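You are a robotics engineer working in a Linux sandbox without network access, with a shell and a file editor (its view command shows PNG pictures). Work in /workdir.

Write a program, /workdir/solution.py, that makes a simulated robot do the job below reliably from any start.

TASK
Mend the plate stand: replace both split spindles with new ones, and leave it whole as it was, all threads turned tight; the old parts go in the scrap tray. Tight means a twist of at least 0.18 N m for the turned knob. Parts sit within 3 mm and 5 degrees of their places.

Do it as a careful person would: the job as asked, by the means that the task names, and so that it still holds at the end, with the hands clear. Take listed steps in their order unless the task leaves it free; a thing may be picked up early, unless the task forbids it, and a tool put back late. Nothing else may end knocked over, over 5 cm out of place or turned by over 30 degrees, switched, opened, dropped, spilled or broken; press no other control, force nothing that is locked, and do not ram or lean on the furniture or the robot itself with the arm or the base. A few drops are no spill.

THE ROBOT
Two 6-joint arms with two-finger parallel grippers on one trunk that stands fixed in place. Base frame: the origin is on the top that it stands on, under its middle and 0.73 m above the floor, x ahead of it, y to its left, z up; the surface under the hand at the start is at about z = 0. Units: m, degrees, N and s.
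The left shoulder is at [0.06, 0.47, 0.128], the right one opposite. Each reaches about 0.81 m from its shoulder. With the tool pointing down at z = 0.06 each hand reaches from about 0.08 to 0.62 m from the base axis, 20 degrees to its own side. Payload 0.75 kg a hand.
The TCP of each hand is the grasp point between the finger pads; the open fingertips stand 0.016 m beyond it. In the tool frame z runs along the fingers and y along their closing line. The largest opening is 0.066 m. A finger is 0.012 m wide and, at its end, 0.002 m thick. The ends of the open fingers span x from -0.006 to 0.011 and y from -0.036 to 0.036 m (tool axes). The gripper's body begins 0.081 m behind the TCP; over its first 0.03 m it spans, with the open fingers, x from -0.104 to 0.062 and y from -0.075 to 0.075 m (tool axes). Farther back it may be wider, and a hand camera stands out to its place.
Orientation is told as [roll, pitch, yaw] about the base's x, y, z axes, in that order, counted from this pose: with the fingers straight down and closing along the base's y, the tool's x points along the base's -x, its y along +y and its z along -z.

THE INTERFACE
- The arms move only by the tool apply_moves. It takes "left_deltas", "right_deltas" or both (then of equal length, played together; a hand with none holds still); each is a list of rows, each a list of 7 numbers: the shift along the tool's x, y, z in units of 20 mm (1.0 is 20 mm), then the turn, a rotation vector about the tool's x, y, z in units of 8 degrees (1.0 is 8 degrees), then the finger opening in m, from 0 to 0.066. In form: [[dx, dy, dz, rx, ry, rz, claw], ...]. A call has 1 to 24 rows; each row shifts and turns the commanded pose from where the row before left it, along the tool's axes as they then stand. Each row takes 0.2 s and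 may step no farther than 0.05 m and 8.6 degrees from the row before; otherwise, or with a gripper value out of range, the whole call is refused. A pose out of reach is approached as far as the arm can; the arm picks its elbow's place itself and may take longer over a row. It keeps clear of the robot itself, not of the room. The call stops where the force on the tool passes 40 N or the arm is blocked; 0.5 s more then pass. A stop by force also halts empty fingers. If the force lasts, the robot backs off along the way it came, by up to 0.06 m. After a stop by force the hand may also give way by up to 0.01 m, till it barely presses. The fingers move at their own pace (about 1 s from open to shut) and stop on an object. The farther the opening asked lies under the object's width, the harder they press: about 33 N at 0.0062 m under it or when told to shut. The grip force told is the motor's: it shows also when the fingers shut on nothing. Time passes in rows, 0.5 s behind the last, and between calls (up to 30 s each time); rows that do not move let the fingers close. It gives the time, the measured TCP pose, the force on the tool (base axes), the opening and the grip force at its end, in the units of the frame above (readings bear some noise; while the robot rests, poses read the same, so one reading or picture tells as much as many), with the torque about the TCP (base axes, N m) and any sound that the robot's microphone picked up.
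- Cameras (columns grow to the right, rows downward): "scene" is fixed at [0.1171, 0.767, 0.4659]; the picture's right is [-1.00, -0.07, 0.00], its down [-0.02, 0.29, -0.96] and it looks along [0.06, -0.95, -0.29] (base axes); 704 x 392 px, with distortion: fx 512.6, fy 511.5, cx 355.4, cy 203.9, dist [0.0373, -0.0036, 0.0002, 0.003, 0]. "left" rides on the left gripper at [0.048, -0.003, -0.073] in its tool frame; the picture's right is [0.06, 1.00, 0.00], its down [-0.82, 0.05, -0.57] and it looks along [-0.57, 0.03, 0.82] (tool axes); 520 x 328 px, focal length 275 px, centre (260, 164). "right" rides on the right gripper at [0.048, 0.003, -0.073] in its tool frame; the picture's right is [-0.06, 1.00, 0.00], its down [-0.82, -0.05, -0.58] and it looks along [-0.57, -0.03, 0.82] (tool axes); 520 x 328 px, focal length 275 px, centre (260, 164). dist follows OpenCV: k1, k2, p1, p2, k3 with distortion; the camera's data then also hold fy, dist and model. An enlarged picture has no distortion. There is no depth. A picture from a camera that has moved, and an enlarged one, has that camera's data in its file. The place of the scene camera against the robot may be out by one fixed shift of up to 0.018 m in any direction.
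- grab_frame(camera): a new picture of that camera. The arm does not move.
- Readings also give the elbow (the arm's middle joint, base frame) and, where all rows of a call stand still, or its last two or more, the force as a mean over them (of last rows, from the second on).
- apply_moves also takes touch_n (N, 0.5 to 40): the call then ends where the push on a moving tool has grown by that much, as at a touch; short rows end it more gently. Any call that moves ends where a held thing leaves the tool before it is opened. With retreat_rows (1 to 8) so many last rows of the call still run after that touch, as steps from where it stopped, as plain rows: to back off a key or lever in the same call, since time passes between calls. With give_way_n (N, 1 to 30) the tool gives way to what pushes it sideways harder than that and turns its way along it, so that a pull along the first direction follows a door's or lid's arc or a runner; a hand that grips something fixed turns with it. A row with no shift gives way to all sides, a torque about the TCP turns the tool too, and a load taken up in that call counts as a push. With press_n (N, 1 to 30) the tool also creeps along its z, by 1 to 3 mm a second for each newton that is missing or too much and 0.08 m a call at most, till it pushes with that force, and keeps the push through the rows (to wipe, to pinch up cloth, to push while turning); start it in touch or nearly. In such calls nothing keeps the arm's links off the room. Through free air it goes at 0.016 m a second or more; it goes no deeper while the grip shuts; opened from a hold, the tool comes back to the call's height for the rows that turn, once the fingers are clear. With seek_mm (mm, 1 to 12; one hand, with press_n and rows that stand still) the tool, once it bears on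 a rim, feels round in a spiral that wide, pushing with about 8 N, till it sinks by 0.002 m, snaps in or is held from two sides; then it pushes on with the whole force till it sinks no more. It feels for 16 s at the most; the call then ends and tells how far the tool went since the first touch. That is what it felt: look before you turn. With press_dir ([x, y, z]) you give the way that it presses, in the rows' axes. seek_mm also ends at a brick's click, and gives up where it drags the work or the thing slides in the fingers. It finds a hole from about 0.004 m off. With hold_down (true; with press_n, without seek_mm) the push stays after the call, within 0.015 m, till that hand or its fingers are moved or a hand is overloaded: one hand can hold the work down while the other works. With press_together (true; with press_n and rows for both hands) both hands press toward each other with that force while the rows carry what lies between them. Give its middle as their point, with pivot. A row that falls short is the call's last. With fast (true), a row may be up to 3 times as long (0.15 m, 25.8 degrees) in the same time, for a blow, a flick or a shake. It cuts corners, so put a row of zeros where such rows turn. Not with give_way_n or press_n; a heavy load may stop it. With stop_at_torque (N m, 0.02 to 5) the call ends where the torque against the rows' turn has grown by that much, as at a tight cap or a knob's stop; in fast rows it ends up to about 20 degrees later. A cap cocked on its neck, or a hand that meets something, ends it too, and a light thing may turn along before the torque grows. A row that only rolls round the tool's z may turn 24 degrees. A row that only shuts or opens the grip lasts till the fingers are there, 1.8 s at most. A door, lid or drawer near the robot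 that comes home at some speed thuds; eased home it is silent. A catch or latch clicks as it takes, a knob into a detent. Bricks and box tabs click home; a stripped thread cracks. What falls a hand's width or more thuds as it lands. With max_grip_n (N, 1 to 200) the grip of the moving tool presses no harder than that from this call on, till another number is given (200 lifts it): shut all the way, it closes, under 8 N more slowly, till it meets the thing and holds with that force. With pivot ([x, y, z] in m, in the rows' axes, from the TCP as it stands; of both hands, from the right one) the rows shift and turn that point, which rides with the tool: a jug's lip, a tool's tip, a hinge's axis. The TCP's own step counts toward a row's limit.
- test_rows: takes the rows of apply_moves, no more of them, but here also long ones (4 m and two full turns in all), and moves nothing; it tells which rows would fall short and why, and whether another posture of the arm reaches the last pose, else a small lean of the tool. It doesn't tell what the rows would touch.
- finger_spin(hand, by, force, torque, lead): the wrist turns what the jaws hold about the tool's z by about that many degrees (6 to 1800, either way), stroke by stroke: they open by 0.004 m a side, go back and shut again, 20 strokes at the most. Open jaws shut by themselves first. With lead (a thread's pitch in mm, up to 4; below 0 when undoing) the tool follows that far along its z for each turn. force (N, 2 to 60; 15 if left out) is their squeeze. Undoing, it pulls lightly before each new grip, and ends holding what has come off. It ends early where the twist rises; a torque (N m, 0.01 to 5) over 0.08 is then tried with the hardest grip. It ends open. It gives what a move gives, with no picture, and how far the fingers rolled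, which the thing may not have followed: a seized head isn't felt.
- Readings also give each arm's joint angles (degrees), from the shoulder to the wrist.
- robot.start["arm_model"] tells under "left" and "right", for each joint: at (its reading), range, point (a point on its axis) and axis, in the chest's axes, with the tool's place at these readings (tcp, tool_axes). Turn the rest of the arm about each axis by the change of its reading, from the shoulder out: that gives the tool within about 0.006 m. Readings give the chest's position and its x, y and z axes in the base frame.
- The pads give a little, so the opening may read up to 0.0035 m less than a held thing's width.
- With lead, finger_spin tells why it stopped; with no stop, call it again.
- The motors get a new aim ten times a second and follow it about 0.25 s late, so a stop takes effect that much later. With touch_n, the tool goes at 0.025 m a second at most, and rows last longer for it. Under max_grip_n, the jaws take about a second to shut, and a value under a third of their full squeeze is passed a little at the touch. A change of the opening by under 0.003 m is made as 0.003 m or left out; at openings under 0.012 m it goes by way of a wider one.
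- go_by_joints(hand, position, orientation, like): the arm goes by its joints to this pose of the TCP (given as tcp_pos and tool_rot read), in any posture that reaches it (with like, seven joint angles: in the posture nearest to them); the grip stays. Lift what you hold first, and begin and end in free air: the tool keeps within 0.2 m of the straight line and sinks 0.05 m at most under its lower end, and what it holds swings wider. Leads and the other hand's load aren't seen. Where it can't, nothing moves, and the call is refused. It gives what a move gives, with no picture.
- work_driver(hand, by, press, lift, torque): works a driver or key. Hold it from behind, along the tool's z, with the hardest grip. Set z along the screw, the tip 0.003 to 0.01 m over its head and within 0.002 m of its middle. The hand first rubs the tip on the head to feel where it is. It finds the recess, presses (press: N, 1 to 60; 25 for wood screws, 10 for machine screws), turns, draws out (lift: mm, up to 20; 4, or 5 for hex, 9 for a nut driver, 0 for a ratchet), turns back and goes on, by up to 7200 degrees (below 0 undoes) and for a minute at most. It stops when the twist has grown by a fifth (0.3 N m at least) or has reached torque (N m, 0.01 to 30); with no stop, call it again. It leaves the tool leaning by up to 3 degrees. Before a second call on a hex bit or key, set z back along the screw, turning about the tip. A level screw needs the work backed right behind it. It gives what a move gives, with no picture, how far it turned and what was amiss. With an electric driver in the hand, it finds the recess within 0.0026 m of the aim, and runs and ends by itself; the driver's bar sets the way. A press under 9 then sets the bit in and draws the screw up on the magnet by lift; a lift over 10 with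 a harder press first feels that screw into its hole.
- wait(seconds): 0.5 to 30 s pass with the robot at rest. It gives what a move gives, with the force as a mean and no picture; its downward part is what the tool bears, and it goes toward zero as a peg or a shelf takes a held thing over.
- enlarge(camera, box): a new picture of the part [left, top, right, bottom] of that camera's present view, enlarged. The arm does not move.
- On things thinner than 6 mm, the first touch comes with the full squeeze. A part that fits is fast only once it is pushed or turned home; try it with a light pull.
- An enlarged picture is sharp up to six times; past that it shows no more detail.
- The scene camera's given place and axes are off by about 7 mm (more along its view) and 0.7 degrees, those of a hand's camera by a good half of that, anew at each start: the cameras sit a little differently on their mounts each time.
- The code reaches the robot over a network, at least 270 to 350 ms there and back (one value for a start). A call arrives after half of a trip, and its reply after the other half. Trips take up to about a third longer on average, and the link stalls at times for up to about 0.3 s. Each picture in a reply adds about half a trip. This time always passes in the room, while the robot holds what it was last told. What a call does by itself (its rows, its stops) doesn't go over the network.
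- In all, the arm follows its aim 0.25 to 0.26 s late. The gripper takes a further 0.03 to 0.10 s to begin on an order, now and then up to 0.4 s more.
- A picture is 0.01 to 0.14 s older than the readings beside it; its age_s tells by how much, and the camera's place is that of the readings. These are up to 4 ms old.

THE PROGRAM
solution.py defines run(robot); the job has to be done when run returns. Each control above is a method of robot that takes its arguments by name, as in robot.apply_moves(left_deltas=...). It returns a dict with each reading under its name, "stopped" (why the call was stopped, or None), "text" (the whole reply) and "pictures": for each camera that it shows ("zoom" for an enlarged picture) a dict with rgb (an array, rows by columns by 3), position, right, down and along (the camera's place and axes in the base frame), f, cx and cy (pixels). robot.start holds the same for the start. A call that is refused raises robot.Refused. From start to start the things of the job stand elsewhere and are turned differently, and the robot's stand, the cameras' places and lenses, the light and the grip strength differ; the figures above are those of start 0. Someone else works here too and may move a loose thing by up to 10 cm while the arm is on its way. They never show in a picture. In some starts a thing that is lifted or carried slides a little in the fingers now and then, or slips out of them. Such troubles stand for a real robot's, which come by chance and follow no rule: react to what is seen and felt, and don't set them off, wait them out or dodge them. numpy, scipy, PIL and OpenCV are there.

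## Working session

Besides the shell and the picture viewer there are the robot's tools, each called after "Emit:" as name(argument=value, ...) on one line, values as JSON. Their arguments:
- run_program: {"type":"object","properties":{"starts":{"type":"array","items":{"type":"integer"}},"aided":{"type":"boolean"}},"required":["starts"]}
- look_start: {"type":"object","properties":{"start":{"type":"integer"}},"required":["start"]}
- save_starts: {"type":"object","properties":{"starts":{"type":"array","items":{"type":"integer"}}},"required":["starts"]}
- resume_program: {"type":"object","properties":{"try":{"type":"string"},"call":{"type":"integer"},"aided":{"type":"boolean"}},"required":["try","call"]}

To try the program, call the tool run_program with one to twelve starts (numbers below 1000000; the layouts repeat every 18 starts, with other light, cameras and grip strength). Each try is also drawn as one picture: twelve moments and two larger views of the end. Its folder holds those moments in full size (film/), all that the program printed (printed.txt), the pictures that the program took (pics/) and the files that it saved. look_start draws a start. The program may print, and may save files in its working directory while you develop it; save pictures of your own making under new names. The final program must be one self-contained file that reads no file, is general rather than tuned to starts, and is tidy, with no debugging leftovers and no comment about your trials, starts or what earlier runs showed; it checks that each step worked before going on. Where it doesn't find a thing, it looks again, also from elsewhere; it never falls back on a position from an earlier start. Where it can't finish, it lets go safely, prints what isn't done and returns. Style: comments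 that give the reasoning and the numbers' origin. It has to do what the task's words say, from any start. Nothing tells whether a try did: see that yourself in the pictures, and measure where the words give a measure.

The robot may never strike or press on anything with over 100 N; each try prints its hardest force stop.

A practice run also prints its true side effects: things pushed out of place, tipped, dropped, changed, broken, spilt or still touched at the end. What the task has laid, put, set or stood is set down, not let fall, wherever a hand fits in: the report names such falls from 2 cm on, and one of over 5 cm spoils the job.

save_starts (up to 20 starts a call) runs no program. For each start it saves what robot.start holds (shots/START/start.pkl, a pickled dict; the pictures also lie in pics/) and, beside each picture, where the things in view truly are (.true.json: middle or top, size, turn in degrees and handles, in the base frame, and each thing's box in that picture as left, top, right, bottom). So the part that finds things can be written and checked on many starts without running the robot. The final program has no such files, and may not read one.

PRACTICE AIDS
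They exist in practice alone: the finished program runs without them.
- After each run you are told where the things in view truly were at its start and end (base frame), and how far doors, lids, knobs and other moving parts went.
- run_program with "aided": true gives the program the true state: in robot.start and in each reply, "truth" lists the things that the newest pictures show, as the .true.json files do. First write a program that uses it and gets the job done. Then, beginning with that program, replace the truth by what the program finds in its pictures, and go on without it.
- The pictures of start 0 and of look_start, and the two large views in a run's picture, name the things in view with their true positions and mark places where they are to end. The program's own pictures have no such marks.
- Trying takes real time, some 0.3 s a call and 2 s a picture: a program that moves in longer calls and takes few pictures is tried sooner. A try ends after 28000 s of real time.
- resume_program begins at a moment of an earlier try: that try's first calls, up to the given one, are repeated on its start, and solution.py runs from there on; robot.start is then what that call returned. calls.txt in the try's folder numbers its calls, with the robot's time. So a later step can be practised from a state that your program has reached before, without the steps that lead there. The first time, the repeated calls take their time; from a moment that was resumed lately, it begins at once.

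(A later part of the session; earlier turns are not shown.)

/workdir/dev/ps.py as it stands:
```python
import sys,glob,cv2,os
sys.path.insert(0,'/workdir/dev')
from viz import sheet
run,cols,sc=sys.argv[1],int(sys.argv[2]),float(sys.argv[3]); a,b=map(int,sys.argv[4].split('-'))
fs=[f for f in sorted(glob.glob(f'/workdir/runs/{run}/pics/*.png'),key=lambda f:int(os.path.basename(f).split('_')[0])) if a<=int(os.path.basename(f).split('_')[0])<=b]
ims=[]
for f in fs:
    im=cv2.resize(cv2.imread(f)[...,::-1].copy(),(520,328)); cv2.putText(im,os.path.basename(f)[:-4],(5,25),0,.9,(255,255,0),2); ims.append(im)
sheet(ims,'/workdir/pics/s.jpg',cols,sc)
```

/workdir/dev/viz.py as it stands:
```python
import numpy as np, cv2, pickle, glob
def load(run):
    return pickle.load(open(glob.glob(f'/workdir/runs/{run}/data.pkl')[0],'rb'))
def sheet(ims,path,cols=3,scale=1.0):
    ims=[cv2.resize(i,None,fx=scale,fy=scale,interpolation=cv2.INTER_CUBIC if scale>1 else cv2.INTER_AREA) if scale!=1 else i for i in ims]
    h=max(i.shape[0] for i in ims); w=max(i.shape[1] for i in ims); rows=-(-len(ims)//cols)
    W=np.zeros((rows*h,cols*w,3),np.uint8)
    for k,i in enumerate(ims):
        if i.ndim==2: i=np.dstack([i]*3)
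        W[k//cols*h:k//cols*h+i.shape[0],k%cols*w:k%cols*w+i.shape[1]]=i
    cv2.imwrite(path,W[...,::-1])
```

Emit:
run_program(starts=[950,951,952,953,954,955,956,957,958,959,960,961], aided=false)

```text
start 950: the program ran to its end; ended at 1395 s after 751 calls; force stops 0; side effects: none; picture: runs/062_start950/film.png
truly, at the start (base frame, m): plate stand middle [0.246, -0.075, 0.094], turned -139.0 degrees; top rail middle [0.217, -0.041, 0.166], turned -139.0 degrees; spindle middle [0.313, 0.133, 0.082], turned -97.0 degrees; spindle middle [0.234, -0.025, 0.096], turned -139.0 degrees; spindle middle [0.365, 0.127, 0.082], turned 3.0 degrees; spindle middle [0.163, -0.087, 0.096], turned -139.0 degrees; turned knob middle [0.306, 0.036, 0.193], turned -139.0 degrees; turned knob middle [0.127, -0.118, 0.193], turned -139.0 degrees; split spindle middle [0.27, 0.005, 0.096], turned -139.0 degrees; split spindle middle [0.199, -0.056, 0.096], turned -139.0 degrees; scrap tray top [0.31, -0.305, 0.004], turned -90.0 degrees; spindle block middle [0.339, 0.13, 0.011], turned -97.0 degrees; scrap tray middle [0.31, -0.305, 0.015], turned -90.0 degrees; plate stand leaflet middle [0.633, 0.001, 0.133], turned -81.0 degrees
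truly, at the end (base frame, m): plate stand middle [0.257, -0.071, 0.094], turned -123.0 degrees; top rail middle [0.219, -0.048, 0.166], turned -122.0 degrees; spindle middle [0.206, -0.067, 0.096], turned -26.0 degrees; spindle middle [0.231, -0.027, 0.096], turned -123.0 degrees; spindle middle [0.256, 0.012, 0.096], turned 8.0 degrees; spindle middle [0.181, -0.106, 0.096], turned -123.0 degrees; turned knob middle [0.282, 0.053, 0.193], turned 158.0 degrees; turned knob middle [0.155, -0.146, 0.193], turned -45.0 degrees; split spindle middle [0.309, -0.301, 0.01], turned 81.0 degrees; split spindle middle [0.31, -0.331, 0.011], turned -84.0 degrees; scrap tray top [0.31, -0.305, 0.004], turned -90.0 degrees; scrap tray middle [0.31, -0.305, 0.015], turned -90.0 degrees; spindle block middle [0.339, 0.131, 0.011], turned -96.0 degrees

start 951: the program ran to its end; ended at 1369 s after 692 calls; force stops 0; side effects: none; picture: runs/062_start951/film.png
truly, at the start (base frame, m): plate stand middle [0.242, -0.032, 0.094], turned -120.0 degrees; top rail middle [0.203, -0.009, 0.166], turned -120.0 degrees; spindle middle [0.257, 0.201, 0.082], turned -85.0 degrees; spindle middle [0.215, 0.011, 0.096], turned -120.0 degrees; spindle middle [0.309, 0.205, 0.082], turned 15.0 degrees; spindle middle [0.168, -0.07, 0.096], turned -120.0 degrees; turned knob middle [0.263, 0.092, 0.193], turned -120.0 degrees; turned knob middle [0.144, -0.111, 0.193], turned -120.0 degrees; split spindle middle [0.239, 0.051, 0.096], turned -120.0 degrees; split spindle middle [0.192, -0.03, 0.096], turned -120.0 degrees; scrap tray top [0.26, -0.255, 0.004], turned -90.0 degrees; spindle block middle [0.283, 0.203, 0.011], turned -85.0 degrees; scrap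 tray middle [0.26, -0.255, 0.015], turned -90.0 degrees; plate stand leaflet middle [0.53, -0.078, 0.133], turned -99.0 degrees
truly, at the end (base frame, m): plate stand middle [0.255, -0.03, 0.094], turned -109.0 degrees; top rail middle [0.213, -0.016, 0.166], turned -109.0 degrees; spindle middle [0.205, -0.037, 0.096], turned -94.0 degrees; spindle middle [0.22, 0.007, 0.096], turned -109.0 degrees; spindle middle [0.235, 0.051, 0.096], turned 15.0 degrees; spindle middle [0.19, -0.082, 0.096], turned -109.0 degrees; turned knob middle [0.25, 0.097, 0.193], turned 23.0 degrees; turned knob middle [0.175, -0.127, 0.193], turned 18.0 degrees; split spindle middle [0.263, -0.258, 0.01], turned -79.0 degrees; split spindle middle [0.252, -0.227, 0.011], turned -86.0 degrees; scrap tray top [0.26, -0.255, 0.004], turned -90.0 degrees; scrap tray middle [0.26, -0.255, 0.015], turned -90.0 degrees; spindle block middle [0.283, 0.204, 0.011], turned -85.0 degrees
Trying again: the top rail is not where it was.

start 952: the program ran to its end; ended at 1414 s after 748 calls; force stops 0; side effects: none; picture: runs/062_start952/film.png
truly, at the start (base frame, m): plate stand middle [0.203, -0.075, 0.094], turned -93.0 degrees; top rail middle [0.158, -0.072, 0.166], turned -93.0 degrees; spindle middle [0.316, 0.129, 0.082], turned -101.0 degrees; spindle middle [0.159, -0.049, 0.096], turned -93.0 degrees; spindle middle [0.367, 0.119, 0.082], turned -1.0 degrees; spindle middle [0.154, -0.143, 0.096], turned -93.0 degrees; turned knob middle [0.165, 0.046, 0.193], turned -93.0 degrees; turned knob middle [0.151, -0.19, 0.193], turned -93.0 degrees; split spindle middle [0.162, -0.002, 0.096], turned -93.0 degrees; split spindle middle [0.156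, -0.096, 0.096], turned -93.0 degrees; scrap tray top [0.388, -0.143, 0.004], turned 28.0 degrees; spindle block middle [0.342, 0.124, 0.011], turned -101.0 degrees; scrap tray middle [0.388, -0.143, 0.015], turned 28.0 degrees; plate stand leaflet middle [0.615, -0.174, 0.133], turned -90.0 degrees
truly, at the end (base frame, m): plate stand middle [0.218, -0.073, 0.094], turned -101.0 degrees; top rail middle [0.174, -0.064, 0.166], turned -100.0 degrees; spindle middle [0.169, -0.088, 0.096], turned 1.0 degrees; spindle middle [0.178, -0.042, 0.096], turned -101.0 degrees; spindle middle [0.187, 0.004, 0.096], turned 4.0 degrees; spindle middle [0.16, -0.133, 0.096], turned -102.0 degrees; turned knob middle [0.196, 0.051, 0.193], turned -46.0 degrees; turned knob middle [0.152, -0.18, 0.193], turned 69.0 degrees; split spindle middle [0.385, -0.146, 0.01], turned 40.0 degrees; split spindle middle [0.413, -0.126, 0.011], turned -155.0 degrees; scrap tray top [0.388, -0.143, 0.004], turned 28.0 degrees
Trying again: the knob is not where it was.

start 953: the program ran to its end; ended at 1380 s after 713 calls; force stops 0; side effects: none; picture: runs/062_start953/film.png
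truly, at the start (base frame, m): plate stand middle [0.209, -0.077, 0.094], turned -82.0 degrees; top rail middle [0.165, -0.083, 0.166], turned -82.0 degrees; spindle middle [0.071, 0.157, 0.082], turned -113.0 degrees; spindle middle [0.161, -0.06, 0.096], turned -82.0 degrees; spindle middle [0.119, 0.137, 0.082], turned -13.0 degrees; spindle middle [0.175, -0.153, 0.096], turned -82.0 degrees; turned knob middle [0.148, 0.034, 0.193], turned -82.0 degrees; turned knob middle [0.181, -0.2, 0.193], turned -82.0 degrees; split spindle middle [0.155, -0.013, 0.096], turned -82.0 degrees; split spindle middle [0.168, -0.106, 0.096], turned -82.0 degrees; scrap tray top [0.16, -0.305, 0.004], turned -90.0 degrees; plate stand leaflet middle [0.463, -0.072, 0.133], turned -99.0 degrees; scrap tray middle [0.16, -0.305, 0.015], turned -90.0 degrees
truly, at the end (base frame, m): plate stand middle [0.215, -0.07, 0.094], turned -89.0 degrees; top rail middle [0.171, -0.072, 0.166], turned -89.0 degrees; spindle middle [0.169, 0.0, 0.096], turned -26.0 degrees; spindle middle [0.17, -0.048, 0.096], turned -89.0 degrees; spindle middle [0.171, -0.095, 0.096], turned 62.0 degrees; spindle middle [0.172, -0.142, 0.096], turned -88.0 degrees; turned knob middle [0.168, 0.047, 0.193], turned -132.0 degrees; turned knob middle [0.173, -0.189, 0.193], turned 61.0 degrees; split spindle middle [0.155, -0.302, 0.01], turned 77.0 degrees; split spindle middle [0.159, -0.337, 0.011], turned -90.0 degrees; scrap tray top [0.16, -0.305, 0.004], turned -90.0 degrees; scrap tray middle [0.16, -0.305, 0.015], turned -90.0 degrees
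Trying again: the knob is not where it was.

start 954: the program ran to its end; ended at 1386 s after 697 calls; force stops 0; side effects: none; picture: runs/062_start954/film.png
truly, at the start (base frame, m): plate stand middle [0.367, -0.047, 0.094], turned -90.0 degrees; top rail middle [0.322, -0.047, 0.166], turned -90.0 degrees; spindle middle [0.107, 0.15, 0.082], turned -118.0 degrees; spindle middle [0.322, -0.024, 0.096], turned -90.0 degrees; spindle middle [0.153, 0.126, 0.082], turned -18.0 degrees; spindle middle [0.322, -0.118, 0.096], turned -90.0 degrees; turned knob middle [0.322, 0.071, 0.193], turned -90.0 degrees; turned knob middle [0.322, -0.165, 0.193], turned -90.0 degrees; split spindle middle [0.322, 0.023, 0.096], turned -90.0 degrees; split spindle middle [0.322, -0.071, 0.096], turned -90.0 degrees; scrap tray top [0.26, -0.255, 0.004], turned -90.0 degrees; spindle block middle [0.13, 0.138, 0.011], turned -118.0 degrees; scrap tray middle [0.26, -0.255, 0.015], turned -90.0 degrees; plate stand leaflet middle [0.577, 0.017, 0.133], turned -93.0 degrees
truly, at the end (base frame, m): plate stand middle [0.365, -0.037, 0.094], turned -88.0 degrees; top rail middle [0.321, -0.039, 0.166], turned -88.0 degrees; spindle middle [0.317, 0.032, 0.096], turned 10.0 degrees; spindle middle [0.319, -0.015, 0.096], turned -88.0 degrees; spindle middle [0.321, -0.063, 0.096], turned -131.0 degrees; spindle middle [0.323, -0.109, 0.096], turned -88.0 degrees; turned knob middle [0.315, 0.079, 0.193], turned 60.0 degrees; turned knob middle [0.325, -0.157, 0.193], turned -50.0 degrees; split spindle middle [0.257, -0.236, 0.011], turned 80.0 degrees; split spindle middle [0.26, -0.267, 0.011], turned 77.0 degrees; scrap tray top [0.26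, -0.255, 0.004], turned -90.0 degrees; scrap tray middle [0.26, -0.255, 0.015], turned -90.0 degrees

start 955: the program ran to its end; ended at 1630 s after 897 calls; force stops 0; side effects: none; picture: runs/062_start955/film.png
truly, at the start (base frame, m): plate stand middle [0.205, -0.039, 0.094], turned -61.0 degrees; top rail middle [0.165, -0.06, 0.166], turned -61.0 degrees; spindle middle [0.231, 0.182, 0.082], turned -87.0 degrees; spindle middle [0.154, -0.04, 0.096], turned -61.0 degrees; spindle middle [0.283, 0.185, 0.082], turned 13.0 degrees; spindle middle [0.2, -0.122, 0.096], turned -61.0 degrees; turned knob middle [0.223, -0.164, 0.193], turned -61.0 degrees; split spindle middle [0.131, 0.001, 0.096], turned -61.0 degrees; split spindle middle [0.177, -0.081, 0.096], turned -61.0 degrees; scrap tray top [0.16, -0.255, 0.004], turned -90.0 degrees; spindle block middle [0.257, 0.184, 0.011], turned -87.0 degrees; plate stand leaflet middle [0.501, -0.002, 0.133], turned -98.0 degrees; scrap tray middle [0.16, -0.255, 0.015], turned -90.0 degrees
truly, at the end (base frame, m): plate stand middle [0.199, -0.034, 0.094], turned -62.0 degrees; top rail middle [0.159, -0.055, 0.166], turned -62.0 degrees; spindle middle [0.17, -0.076, 0.096], turned -92.0 degrees; spindle middle [0.147, -0.034, 0.096], turned -62.0 degrees; spindle middle [0.126, 0.007, 0.096], turned 16.0 degrees; spindle middle [0.192, -0.117, 0.096], turned -62.0 degrees; turned knob middle [0.103, 0.049, 0.193], turned -73.0 degrees; turned knob middle [0.214, -0.159, 0.193], turned 49.0 degrees; split spindle middle [0.158, -0.276, 0.011], turned -91.0 degrees; scrap tray middle [0.16, -0.255, 0.015], turned -90.0 degrees; spindle block middle [0.256, 0.184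, 0.011], turned -86.0 degrees
Trying again: the top rail does not go all the way down.

start 956: the program ran to its end; ended at 2407 s after 849 calls; force stops 0; side effects: none; picture: runs/062_start956/film.png
truly, at the start (base frame, m): plate stand middle [0.256, -0.042, 0.094], turned -100.0 degrees; top rail middle [0.212, -0.034, 0.166], turned -100.0 degrees; spindle middle [0.001, 0.142, 0.082], turned -81.0 degrees; spindle middle [0.216, -0.011, 0.096], turned -100.0 degrees; spindle middle [0.052, 0.149, 0.082], turned 19.0 degrees; spindle middle [0.2, -0.104, 0.096], turned -100.0 degrees; turned knob middle [0.232, 0.082, 0.193], turned -100.0 degrees; turned knob middle [0.192, -0.15, 0.193], turned -100.0 degrees; split spindle middle [0.224, 0.035, 0.096], turned -100.0 degrees; split spindle middle [0.208, -0.057, 0.096], turned -100.0 degrees; scrap tray top [0.16, -0.255, 0.004], turned -90.0 degrees; plate stand leaflet middle [0.485, -0.08, 0.133], turned -88.0 degrees; scrap tray middle [0.16, -0.255, 0.015], turned -90.0 degrees; spindle block middle [0.027, 0.145, 0.011], turned -81.0 degrees
truly, at the end (base frame, m): plate stand middle [0.255, -0.043, 0.094], turned -100.0 degrees; top rail middle [0.212, -0.035, 0.166], turned -100.0 degrees; spindle middle [0.001, 0.142, 0.082], turned -81.0 degrees; spindle middle [0.215, -0.012, 0.096], turned -100.0 degrees; spindle middle [0.052, 0.149, 0.082], turned 19.0 degrees; spindle middle [0.199, -0.105, 0.096], turned -100.0 degrees; turned knob middle [0.275, 0.193, 0.017], turned 178.0 degrees; turned knob middle [0.325, -0.357, 0.017], turned 108.0 degrees; split spindle middle [0.223, 0.034, 0.096], turned -100.0 degrees; split spindle middle [0.207, -0.058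, 0.096], turned -100.0 degrees; scrap tray top [0.16, -0.255, 0.004], turned -90.0 degrees; scrap tray middle [0.16, -0.255, 0.015], turned -90.0 degrees
Trying again: the top rail slipped out of the left hand.
Trying again: the top rail is not to be found.
Trying again: the top rail is not to be found.
Trying again: the top rail is not to be found.
Trying again: the top rail is not to be found.
Trying again: it is not clear which spindles are split.
Trying again: it is not clear which spindles are split.
Trying again: it is not clear which spindles are split.
Trying again: it is not clear which spindles are split.
Trying again: it is not clear which spindles are split.
Trying again: it is not clear which spindles are split.
Stopped: it is not clear which spindles are split. Not done: tell the split spindles from the sound ones; lay the first split spindle in the scrap tray; lay the second split spindle in the scrap tray; put the first new spindle in; put the second new spindle in; put the top rail back; screw the first knob on tight; screw the second knob on tight; slide the stand back, if it was moved.

start 957: the program ran to its end; ended at 1607 s after 829 calls; force stops 0; side effects: none; picture: runs/062_start957/film.png
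truly, at the start (base frame, m): plate stand middle [0.179, -0.099, 0.094], turned -86.0 degrees; top rail middle [0.134, -0.102, 0.166], turned -86.0 degrees; spindle middle [0.229, 0.129, 0.082], turned -77.0 degrees; spindle middle [0.133, -0.079, 0.096], turned -86.0 degrees; spindle middle [0.279, 0.14, 0.082], turned 23.0 degrees; spindle middle [0.139, -0.173, 0.096], turned -86.0 degrees; turned knob middle [0.126, 0.015, 0.193], turned -86.0 degrees; turned knob middle [0.143, -0.22, 0.193], turned -86.0 degrees; split spindle middle [0.129, -0.032, 0.096], turned -86.0 degrees; split spindle middle [0.136, -0.126, 0.096], turned -86.0 degrees; scrap tray top [0.21, -0.305, 0.004], turned -90.0 degrees; plate stand leaflet middle [0.478, -0.163, 0.133], turned -75.0 degrees; scrap tray middle [0.21, -0.305, 0.015], turned -90.0 degrees
truly, at the end (base frame, m): plate stand middle [0.173, -0.1, 0.094], turned -88.0 degrees; top rail middle [0.128, -0.101, 0.166], turned -88.0 degrees; spindle middle [0.125, -0.031, 0.096], turned -103.0 degrees; spindle middle [0.127, -0.078, 0.096], turned -88.0 degrees; spindle middle [0.128, -0.125, 0.096], turned 109.0 degrees; spindle middle [0.13, -0.172, 0.096], turned -88.0 degrees; turned knob middle [0.124, 0.016, 0.193], turned 22.0 degrees; turned knob middle [0.132, -0.219, 0.193], turned 65.0 degrees; split spindle middle [0.211, -0.3, 0.01], turned 81.0 degrees; split spindle middle [0.211, -0.332, 0.011], turned -84.0 degrees; scrap tray middle [0.21, -0.305, 0.015], turned -90.0 degrees; plate stand leaflet middle [0.478, -0.163, 0.133], turned -75.0 degrees; spindle block middle [0.254, 0.135, 0.011], turned -77.0 degrees
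Trying again: a knob stays out of reach.
Trying again: a knob stays out of reach.

start 958: the program ran to its end; ended at 1365 s after 686 calls; force stops 0; side effects: none; picture: runs/062_start958/film.png
truly, at the start (base frame, m): plate stand middle [0.358, -0.033, 0.094], turned -80.0 degrees; top rail middle [0.313, -0.041, 0.166], turned -80.0 degrees; spindle middle [0.142, 0.185, 0.082], turned -112.0 degrees; spindle middle [0.309, -0.018, 0.096], turned -80.0 degrees; spindle middle [0.191, 0.165, 0.082], turned -12.0 degrees; spindle middle [0.326, -0.11, 0.096], turned -80.0 degrees; turned knob middle [0.293, 0.076, 0.193], turned -80.0 degrees; turned knob middle [0.334, -0.157, 0.193], turned -80.0 degrees; split spindle middle [0.301, 0.029, 0.096], turned -80.0 degrees; split spindle middle [0.317, -0.064, 0.096], turned -80.0 degrees; scrap tray top [0.26, -0.255, 0.004], turned -90.0 degrees; spindle block middle [0.167, 0.175, 0.011], turned -112.0 degrees; scrap tray middle [0.26, -0.255, 0.015], turned -90.0 degrees; plate stand leaflet middle [0.599, 0.035, 0.133], turned -82.0 degrees
truly, at the end (base frame, m): plate stand middle [0.358, -0.028, 0.094], turned -79.0 degrees; top rail middle [0.314, -0.037, 0.166], turned -78.0 degrees; spindle middle [0.3, 0.032, 0.096], turned -71.0 degrees; spindle middle [0.31, -0.014, 0.096], turned -79.0 degrees; spindle middle [0.319, -0.061, 0.096], turned 178.0 degrees; spindle middle [0.328, -0.106, 0.096], turned -79.0 degrees; turned knob middle [0.291, 0.079, 0.193], turned -55.0 degrees; turned knob middle [0.337, -0.153, 0.193], turned 50.0 degrees; split spindle middle [0.255, -0.257, 0.011], turned -99.0 degrees; split spindle middle [0.267, -0.229, 0.011], turned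 -97.0 degrees; scrap tray top [0.26, -0.255, 0.004], turned -90.0 degrees; scrap tray middle [0.26, -0.255, 0.015], turned -90.0 degrees; spindle block middle [0.168, 0.174, 0.011], turned -112.0 degrees

start 959: the program ran to its end; ended at 1296 s after 692 calls; force stops 0; side effects: none; picture: runs/062_start959/film.png
truly, at the start (base frame, m): plate stand middle [0.266, 0.159, 0.094], turned 113.0 degrees; top rail middle [0.308, 0.177, 0.166], turned 113.0 degrees; spindle middle [0.151, -0.084, 0.082], turned 66.0 degrees; spindle middle [0.317, 0.155, 0.096], turned 113.0 degrees; spindle middle [0.103, -0.063, 0.082], turned 166.0 degrees; spindle middle [0.28, 0.241, 0.096], turned 113.0 degrees; turned knob middle [0.355, 0.068, 0.193], turned 113.0 degrees; turned knob middle [0.261, 0.285, 0.193], turned 113.0 degrees; split spindle middle [0.336, 0.112, 0.096], turned 113.0 degrees; split spindle middle [0.298, 0.198, 0.096], turned 113.0 degrees; scrap tray middle [0.053, 0.198, 0.015], turned 4.0 degrees
truly, at the end (base frame, m): plate stand middle [0.254, 0.179, 0.094], turned 114.0 degrees; top rail middle [0.296, 0.197, 0.166], turned 114.0 degrees; spindle middle [0.323, 0.133, 0.096], turned 126.0 degrees; spindle middle [0.305, 0.176, 0.096], turned 114.0 degrees; spindle middle [0.285, 0.219, 0.096], turned -20.0 degrees; spindle middle [0.267, 0.262, 0.096], turned 114.0 degrees; turned knob middle [0.343, 0.09, 0.193], turned 90.0 degrees; turned knob middle [0.248, 0.305, 0.193], turned -73.0 degrees; split spindle middle [0.023, 0.193, 0.011], turned -175.0 degrees; split spindle middle [0.078, 0.193, 0.011], turned 177.0 degrees

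start 960: the program ran to its end; ended at 1432 s after 782 calls; force stops 0; side effects: none; picture: runs/062_start960/film.png
truly, at the start (base frame, m): plate stand middle [0.293, -0.034, 0.094], turned -78.0 degrees; top rail middle [0.249, -0.043, 0.166], turned -78.0 degrees; spindle middle [0.166, 0.201, 0.082], turned -111.0 degrees; spindle middle [0.244, -0.02, 0.096], turned -78.0 degrees; spindle middle [0.215, 0.182, 0.082], turned -11.0 degrees; spindle middle [0.263, -0.112, 0.096], turned -78.0 degrees; turned knob middle [0.225, 0.072, 0.193], turned -78.0 degrees; turned knob middle [0.273, -0.159, 0.193], turned -78.0 degrees; split spindle middle [0.235, 0.026, 0.096], turned -78.0 degrees; split spindle middle [0.254, -0.066, 0.096], turned -78.0 degrees; scrap tray top [0.26, -0.255, 0.004], turned -90.0 degrees; spindle block middle [0.191, 0.192, 0.011], turned -111.0 degrees; scrap tray middle [0.26, -0.255, 0.015], turned -90.0 degrees; plate stand leaflet middle [0.592, 0.015, 0.133], turned -91.0 degrees
truly, at the end (base frame, m): plate stand middle [0.284, -0.024, 0.094], turned -83.0 degrees; top rail middle [0.24, -0.029, 0.166], turned -83.0 degrees; spindle middle [0.243, -0.053, 0.096], turned 29.0 degrees; spindle middle [0.237, -0.006, 0.096], turned -84.0 degrees; spindle middle [0.231, 0.041, 0.096], turned 172.0 degrees; spindle middle [0.248, -0.099, 0.096], turned -84.0 degrees; turned knob middle [0.226, 0.088, 0.193], turned 64.0 degrees; turned knob middle [0.253, -0.147, 0.193], turned 71.0 degrees; split spindle middle [0.256, -0.259, 0.011], turned -100.0 degrees; split spindle middle [0.253, -0.288, 0.011], turned -90.0 degrees; scrap tray top [0.26, -0.255, 0.004], turned -90.0 degrees; scrap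 tray middle [0.26, -0.255, 0.015], turned -90.0 degrees; spindle block middle [0.192, 0.191, 0.011], turned -111.0 degrees
Trying again: the knob is not where it was.

start 961: the program ran to its end; ended at 1552 s after 810 calls; force stops 0; side effects: none; picture: runs/062_start961/film.png
truly, at the start (base frame, m): plate stand middle [0.311, -0.025, 0.094], turned -89.0 degrees; top rail middle [0.266, -0.026, 0.166], turned -89.0 degrees; spindle middle [0.11, 0.06, 0.082], turned -79.0 degrees; spindle middle [0.265, -0.002, 0.096], turned -89.0 degrees; spindle middle [0.161, 0.07, 0.082], turned 21.0 degrees; spindle middle [0.267, -0.096, 0.096], turned -89.0 degrees; turned knob middle [0.264, 0.092, 0.193], turned -89.0 degrees; turned knob middle [0.267, -0.144, 0.193], turned -89.0 degrees; split spindle middle [0.265, 0.045, 0.096], turned -89.0 degrees; split spindle middle [0.266, -0.049, 0.096], turned -89.0 degrees; scrap tray top [0.26, -0.255, 0.004], turned -90.0 degrees; plate stand leaflet middle [0.515, 0.064, 0.133], turned -86.0 degrees; scrap tray middle [0.26, -0.255, 0.015], turned -90.0 degrees; spindle block middle [0.136, 0.065, 0.011], turned -79.0 degrees
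truly, at the end (base frame, m): plate stand middle [0.306, -0.029, 0.094], turned -91.0 degrees; top rail middle [0.261, -0.028, 0.166], turned -91.0 degrees; spindle middle [0.261, -0.052, 0.096], turned 22.0 degrees; spindle middle [0.261, -0.005, 0.096], turned -91.0 degrees; spindle middle [0.262, 0.042, 0.096], turned 108.0 degrees; spindle middle [0.26, -0.099, 0.096], turned -91.0 degrees; turned knob middle [0.263, 0.09, 0.193], turned -1.0 degrees; turned knob middle [0.259, -0.146, 0.193], turned 63.0 degrees; split spindle middle [0.26, -0.275, 0.011], turned -91.0 degrees; split spindle middle [0.265, -0.224, 0.011], turned 88.0 degrees; scrap tray top [0.26, -0.255, 0.004], turned -90.0 degrees; scrap tray middle [0.26, -0.255, 0.015], turned -90.0 degrees
Trying again: the top rail is not where it was.
```

```bash
cd /workdir; cmp solution.py dev/shipped_062.py && echo same; ls runs/062_start956 | head; cat runs/062_start956/printed.txt | tail -30; cd dev; timeout 60 python3 ps.py 062_start955 4 0.8 290-360; ls -la /workdir/pics/s.jpg
```

```text
same
calls.txt
film
film.png
pics
printed.txt
solution.py
Trying again: the top rail slipped out of the left hand.
Trying again: the top rail is not to be found.
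Trying again: the top rail is not to be found.
Trying again: the top rail is not to be found.
Trying again: the top rail is not to be found.
Trying again: it is not clear which spindles are split.
Trying again: it is not clear which spindles are split.
Trying again: it is not clear which spindles are split.
Trying again: it is not clear which spindles are split.
Trying again: it is not clear which spindles are split.
Trying again: it is not clear which spindles are split.
Stopped: it is not clear which spindles are split. Not done: tell the split spindles from the sound ones; lay the first split spindle in the scrap tray; lay the second split spindle in the scrap tray; put the first new spindle in; put the second new spindle in; put the top rail back; screw the first knob on tight; screw the second knob on tight; slide the stand back, if it was moved.
-rw-r--r-- 1 agent agent 305737 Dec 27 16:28 /workdir/pics/s.jpg
```

View /workdir/runs/062_start956/film.png

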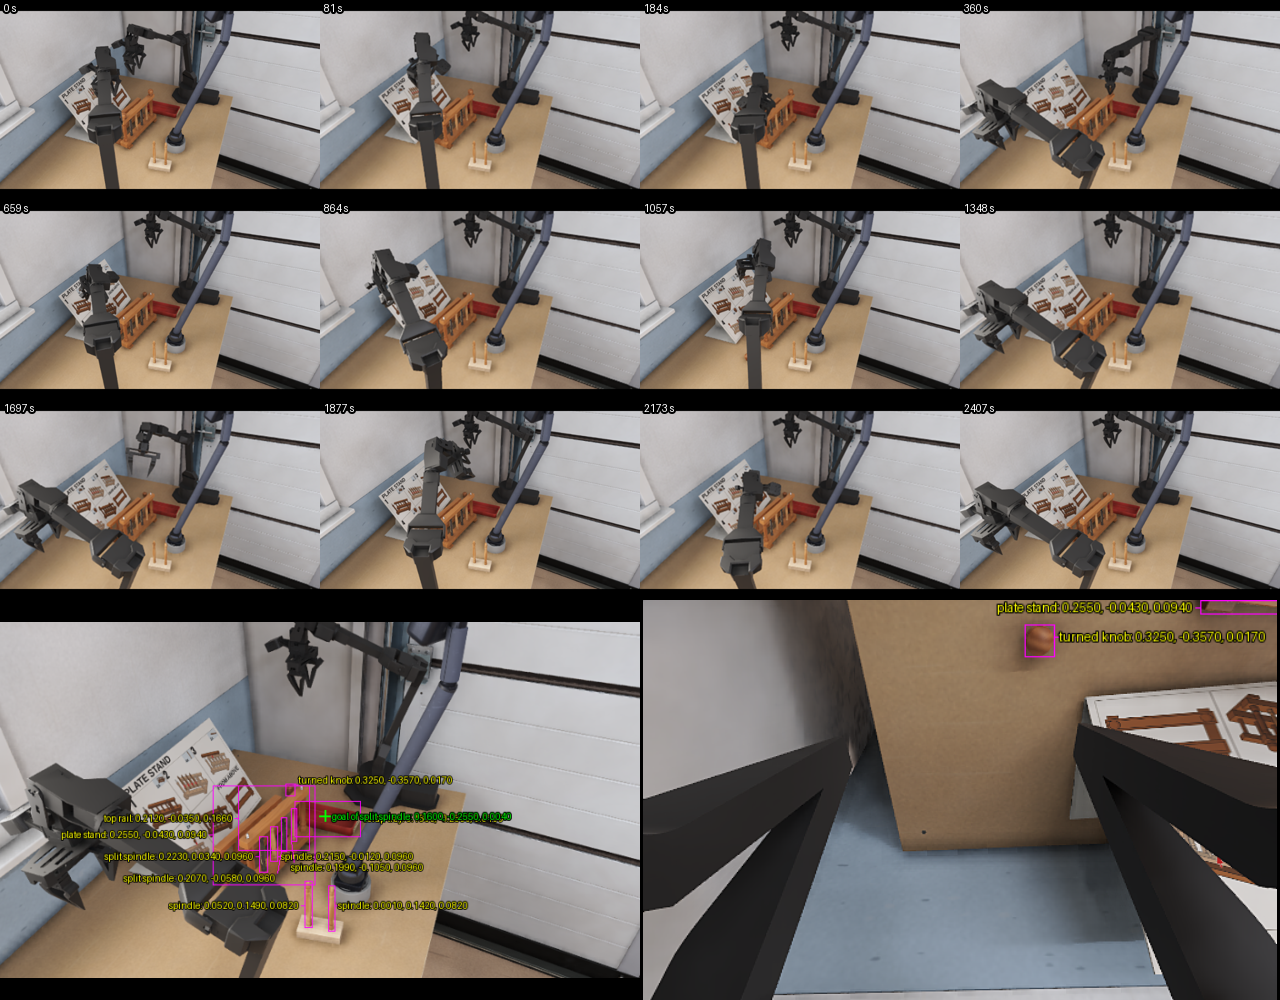

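View /workdir/pics/s.jpg

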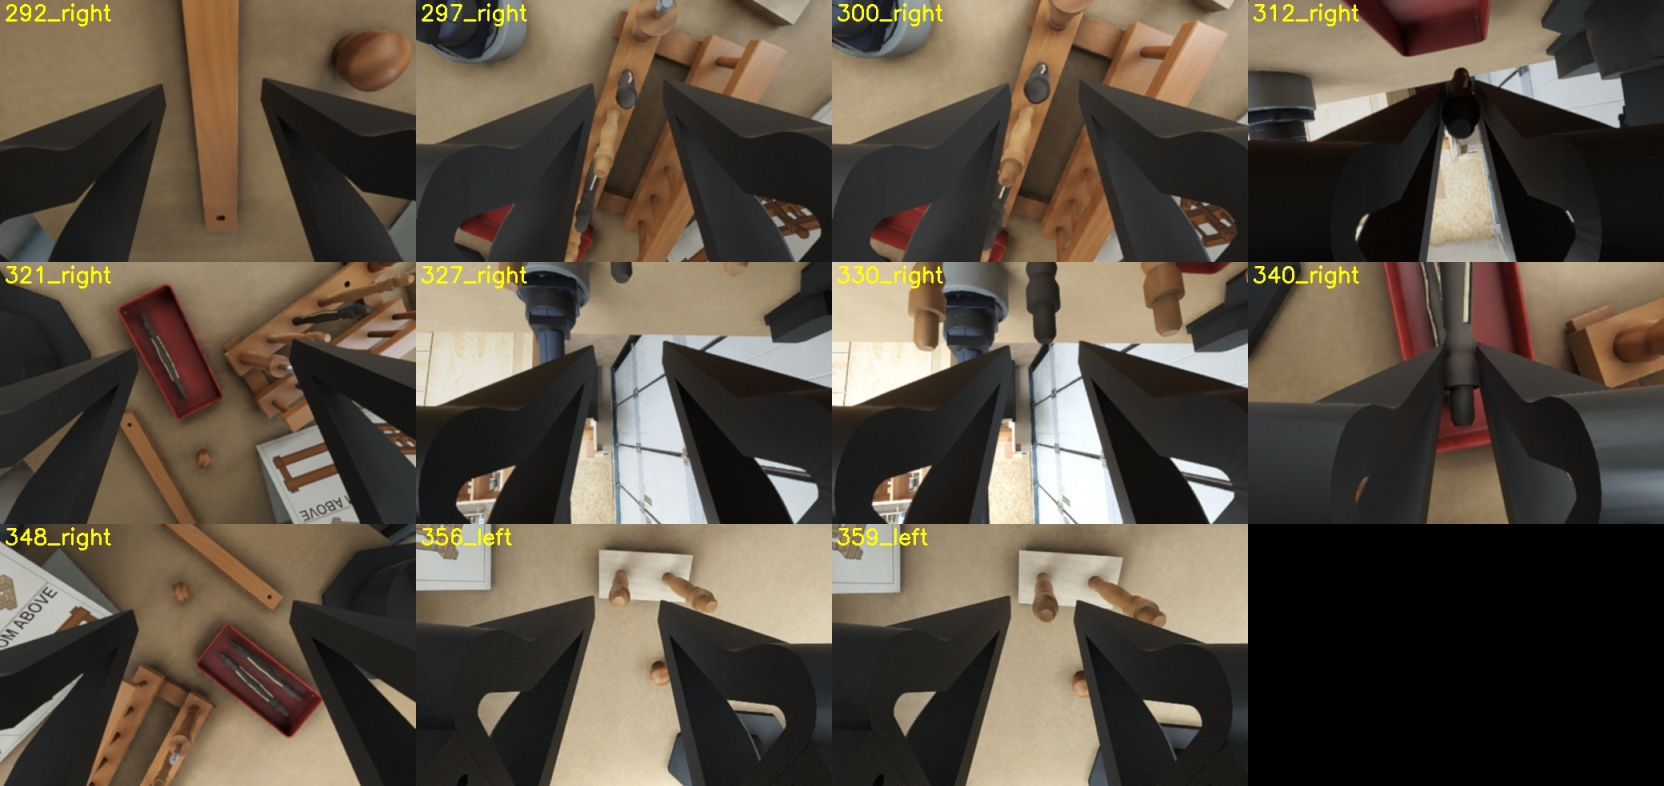

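View /workdir/runs/062_start955/film.png

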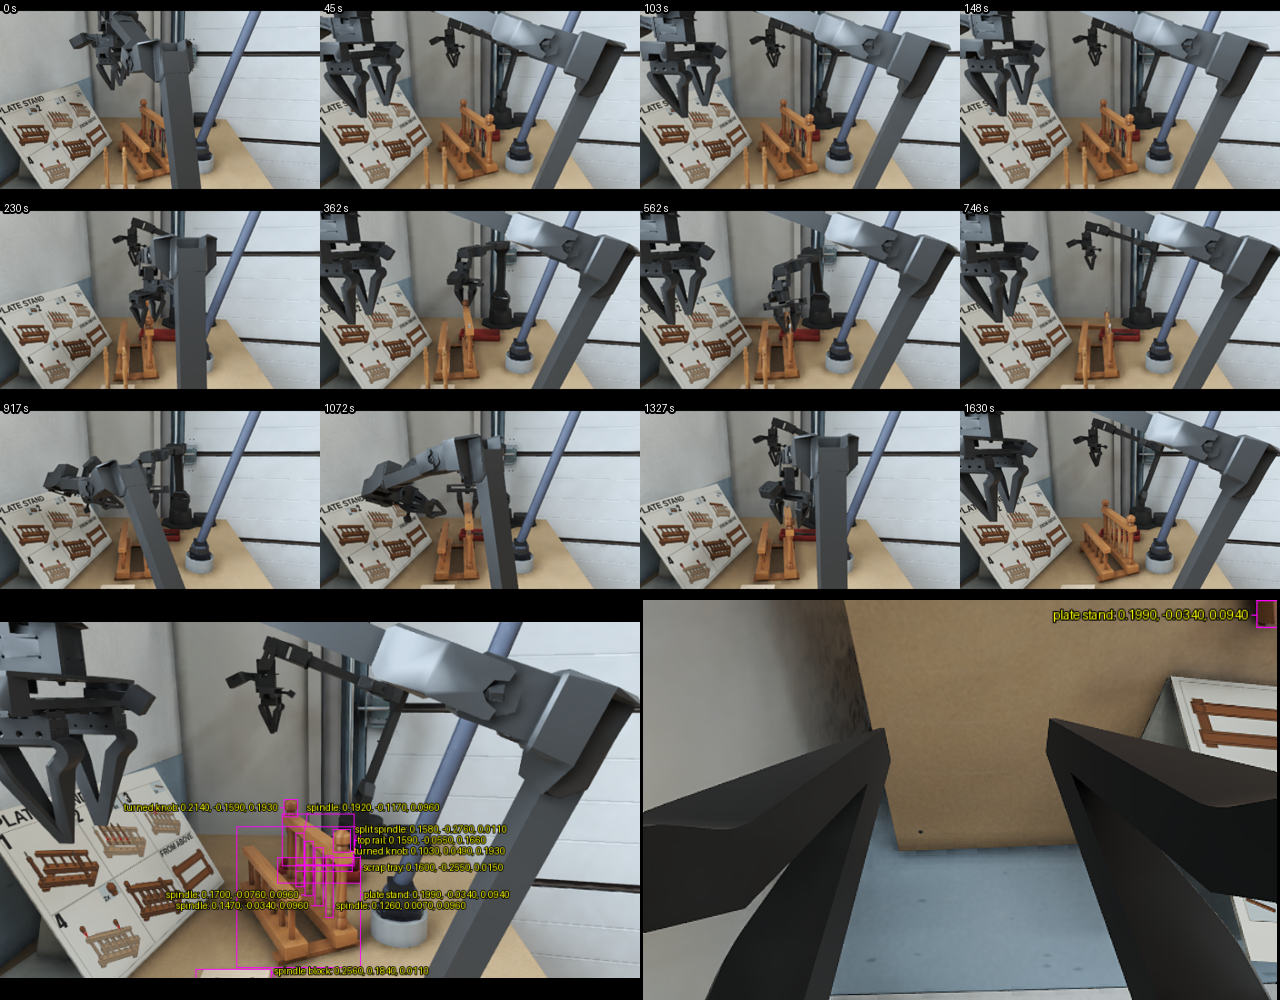

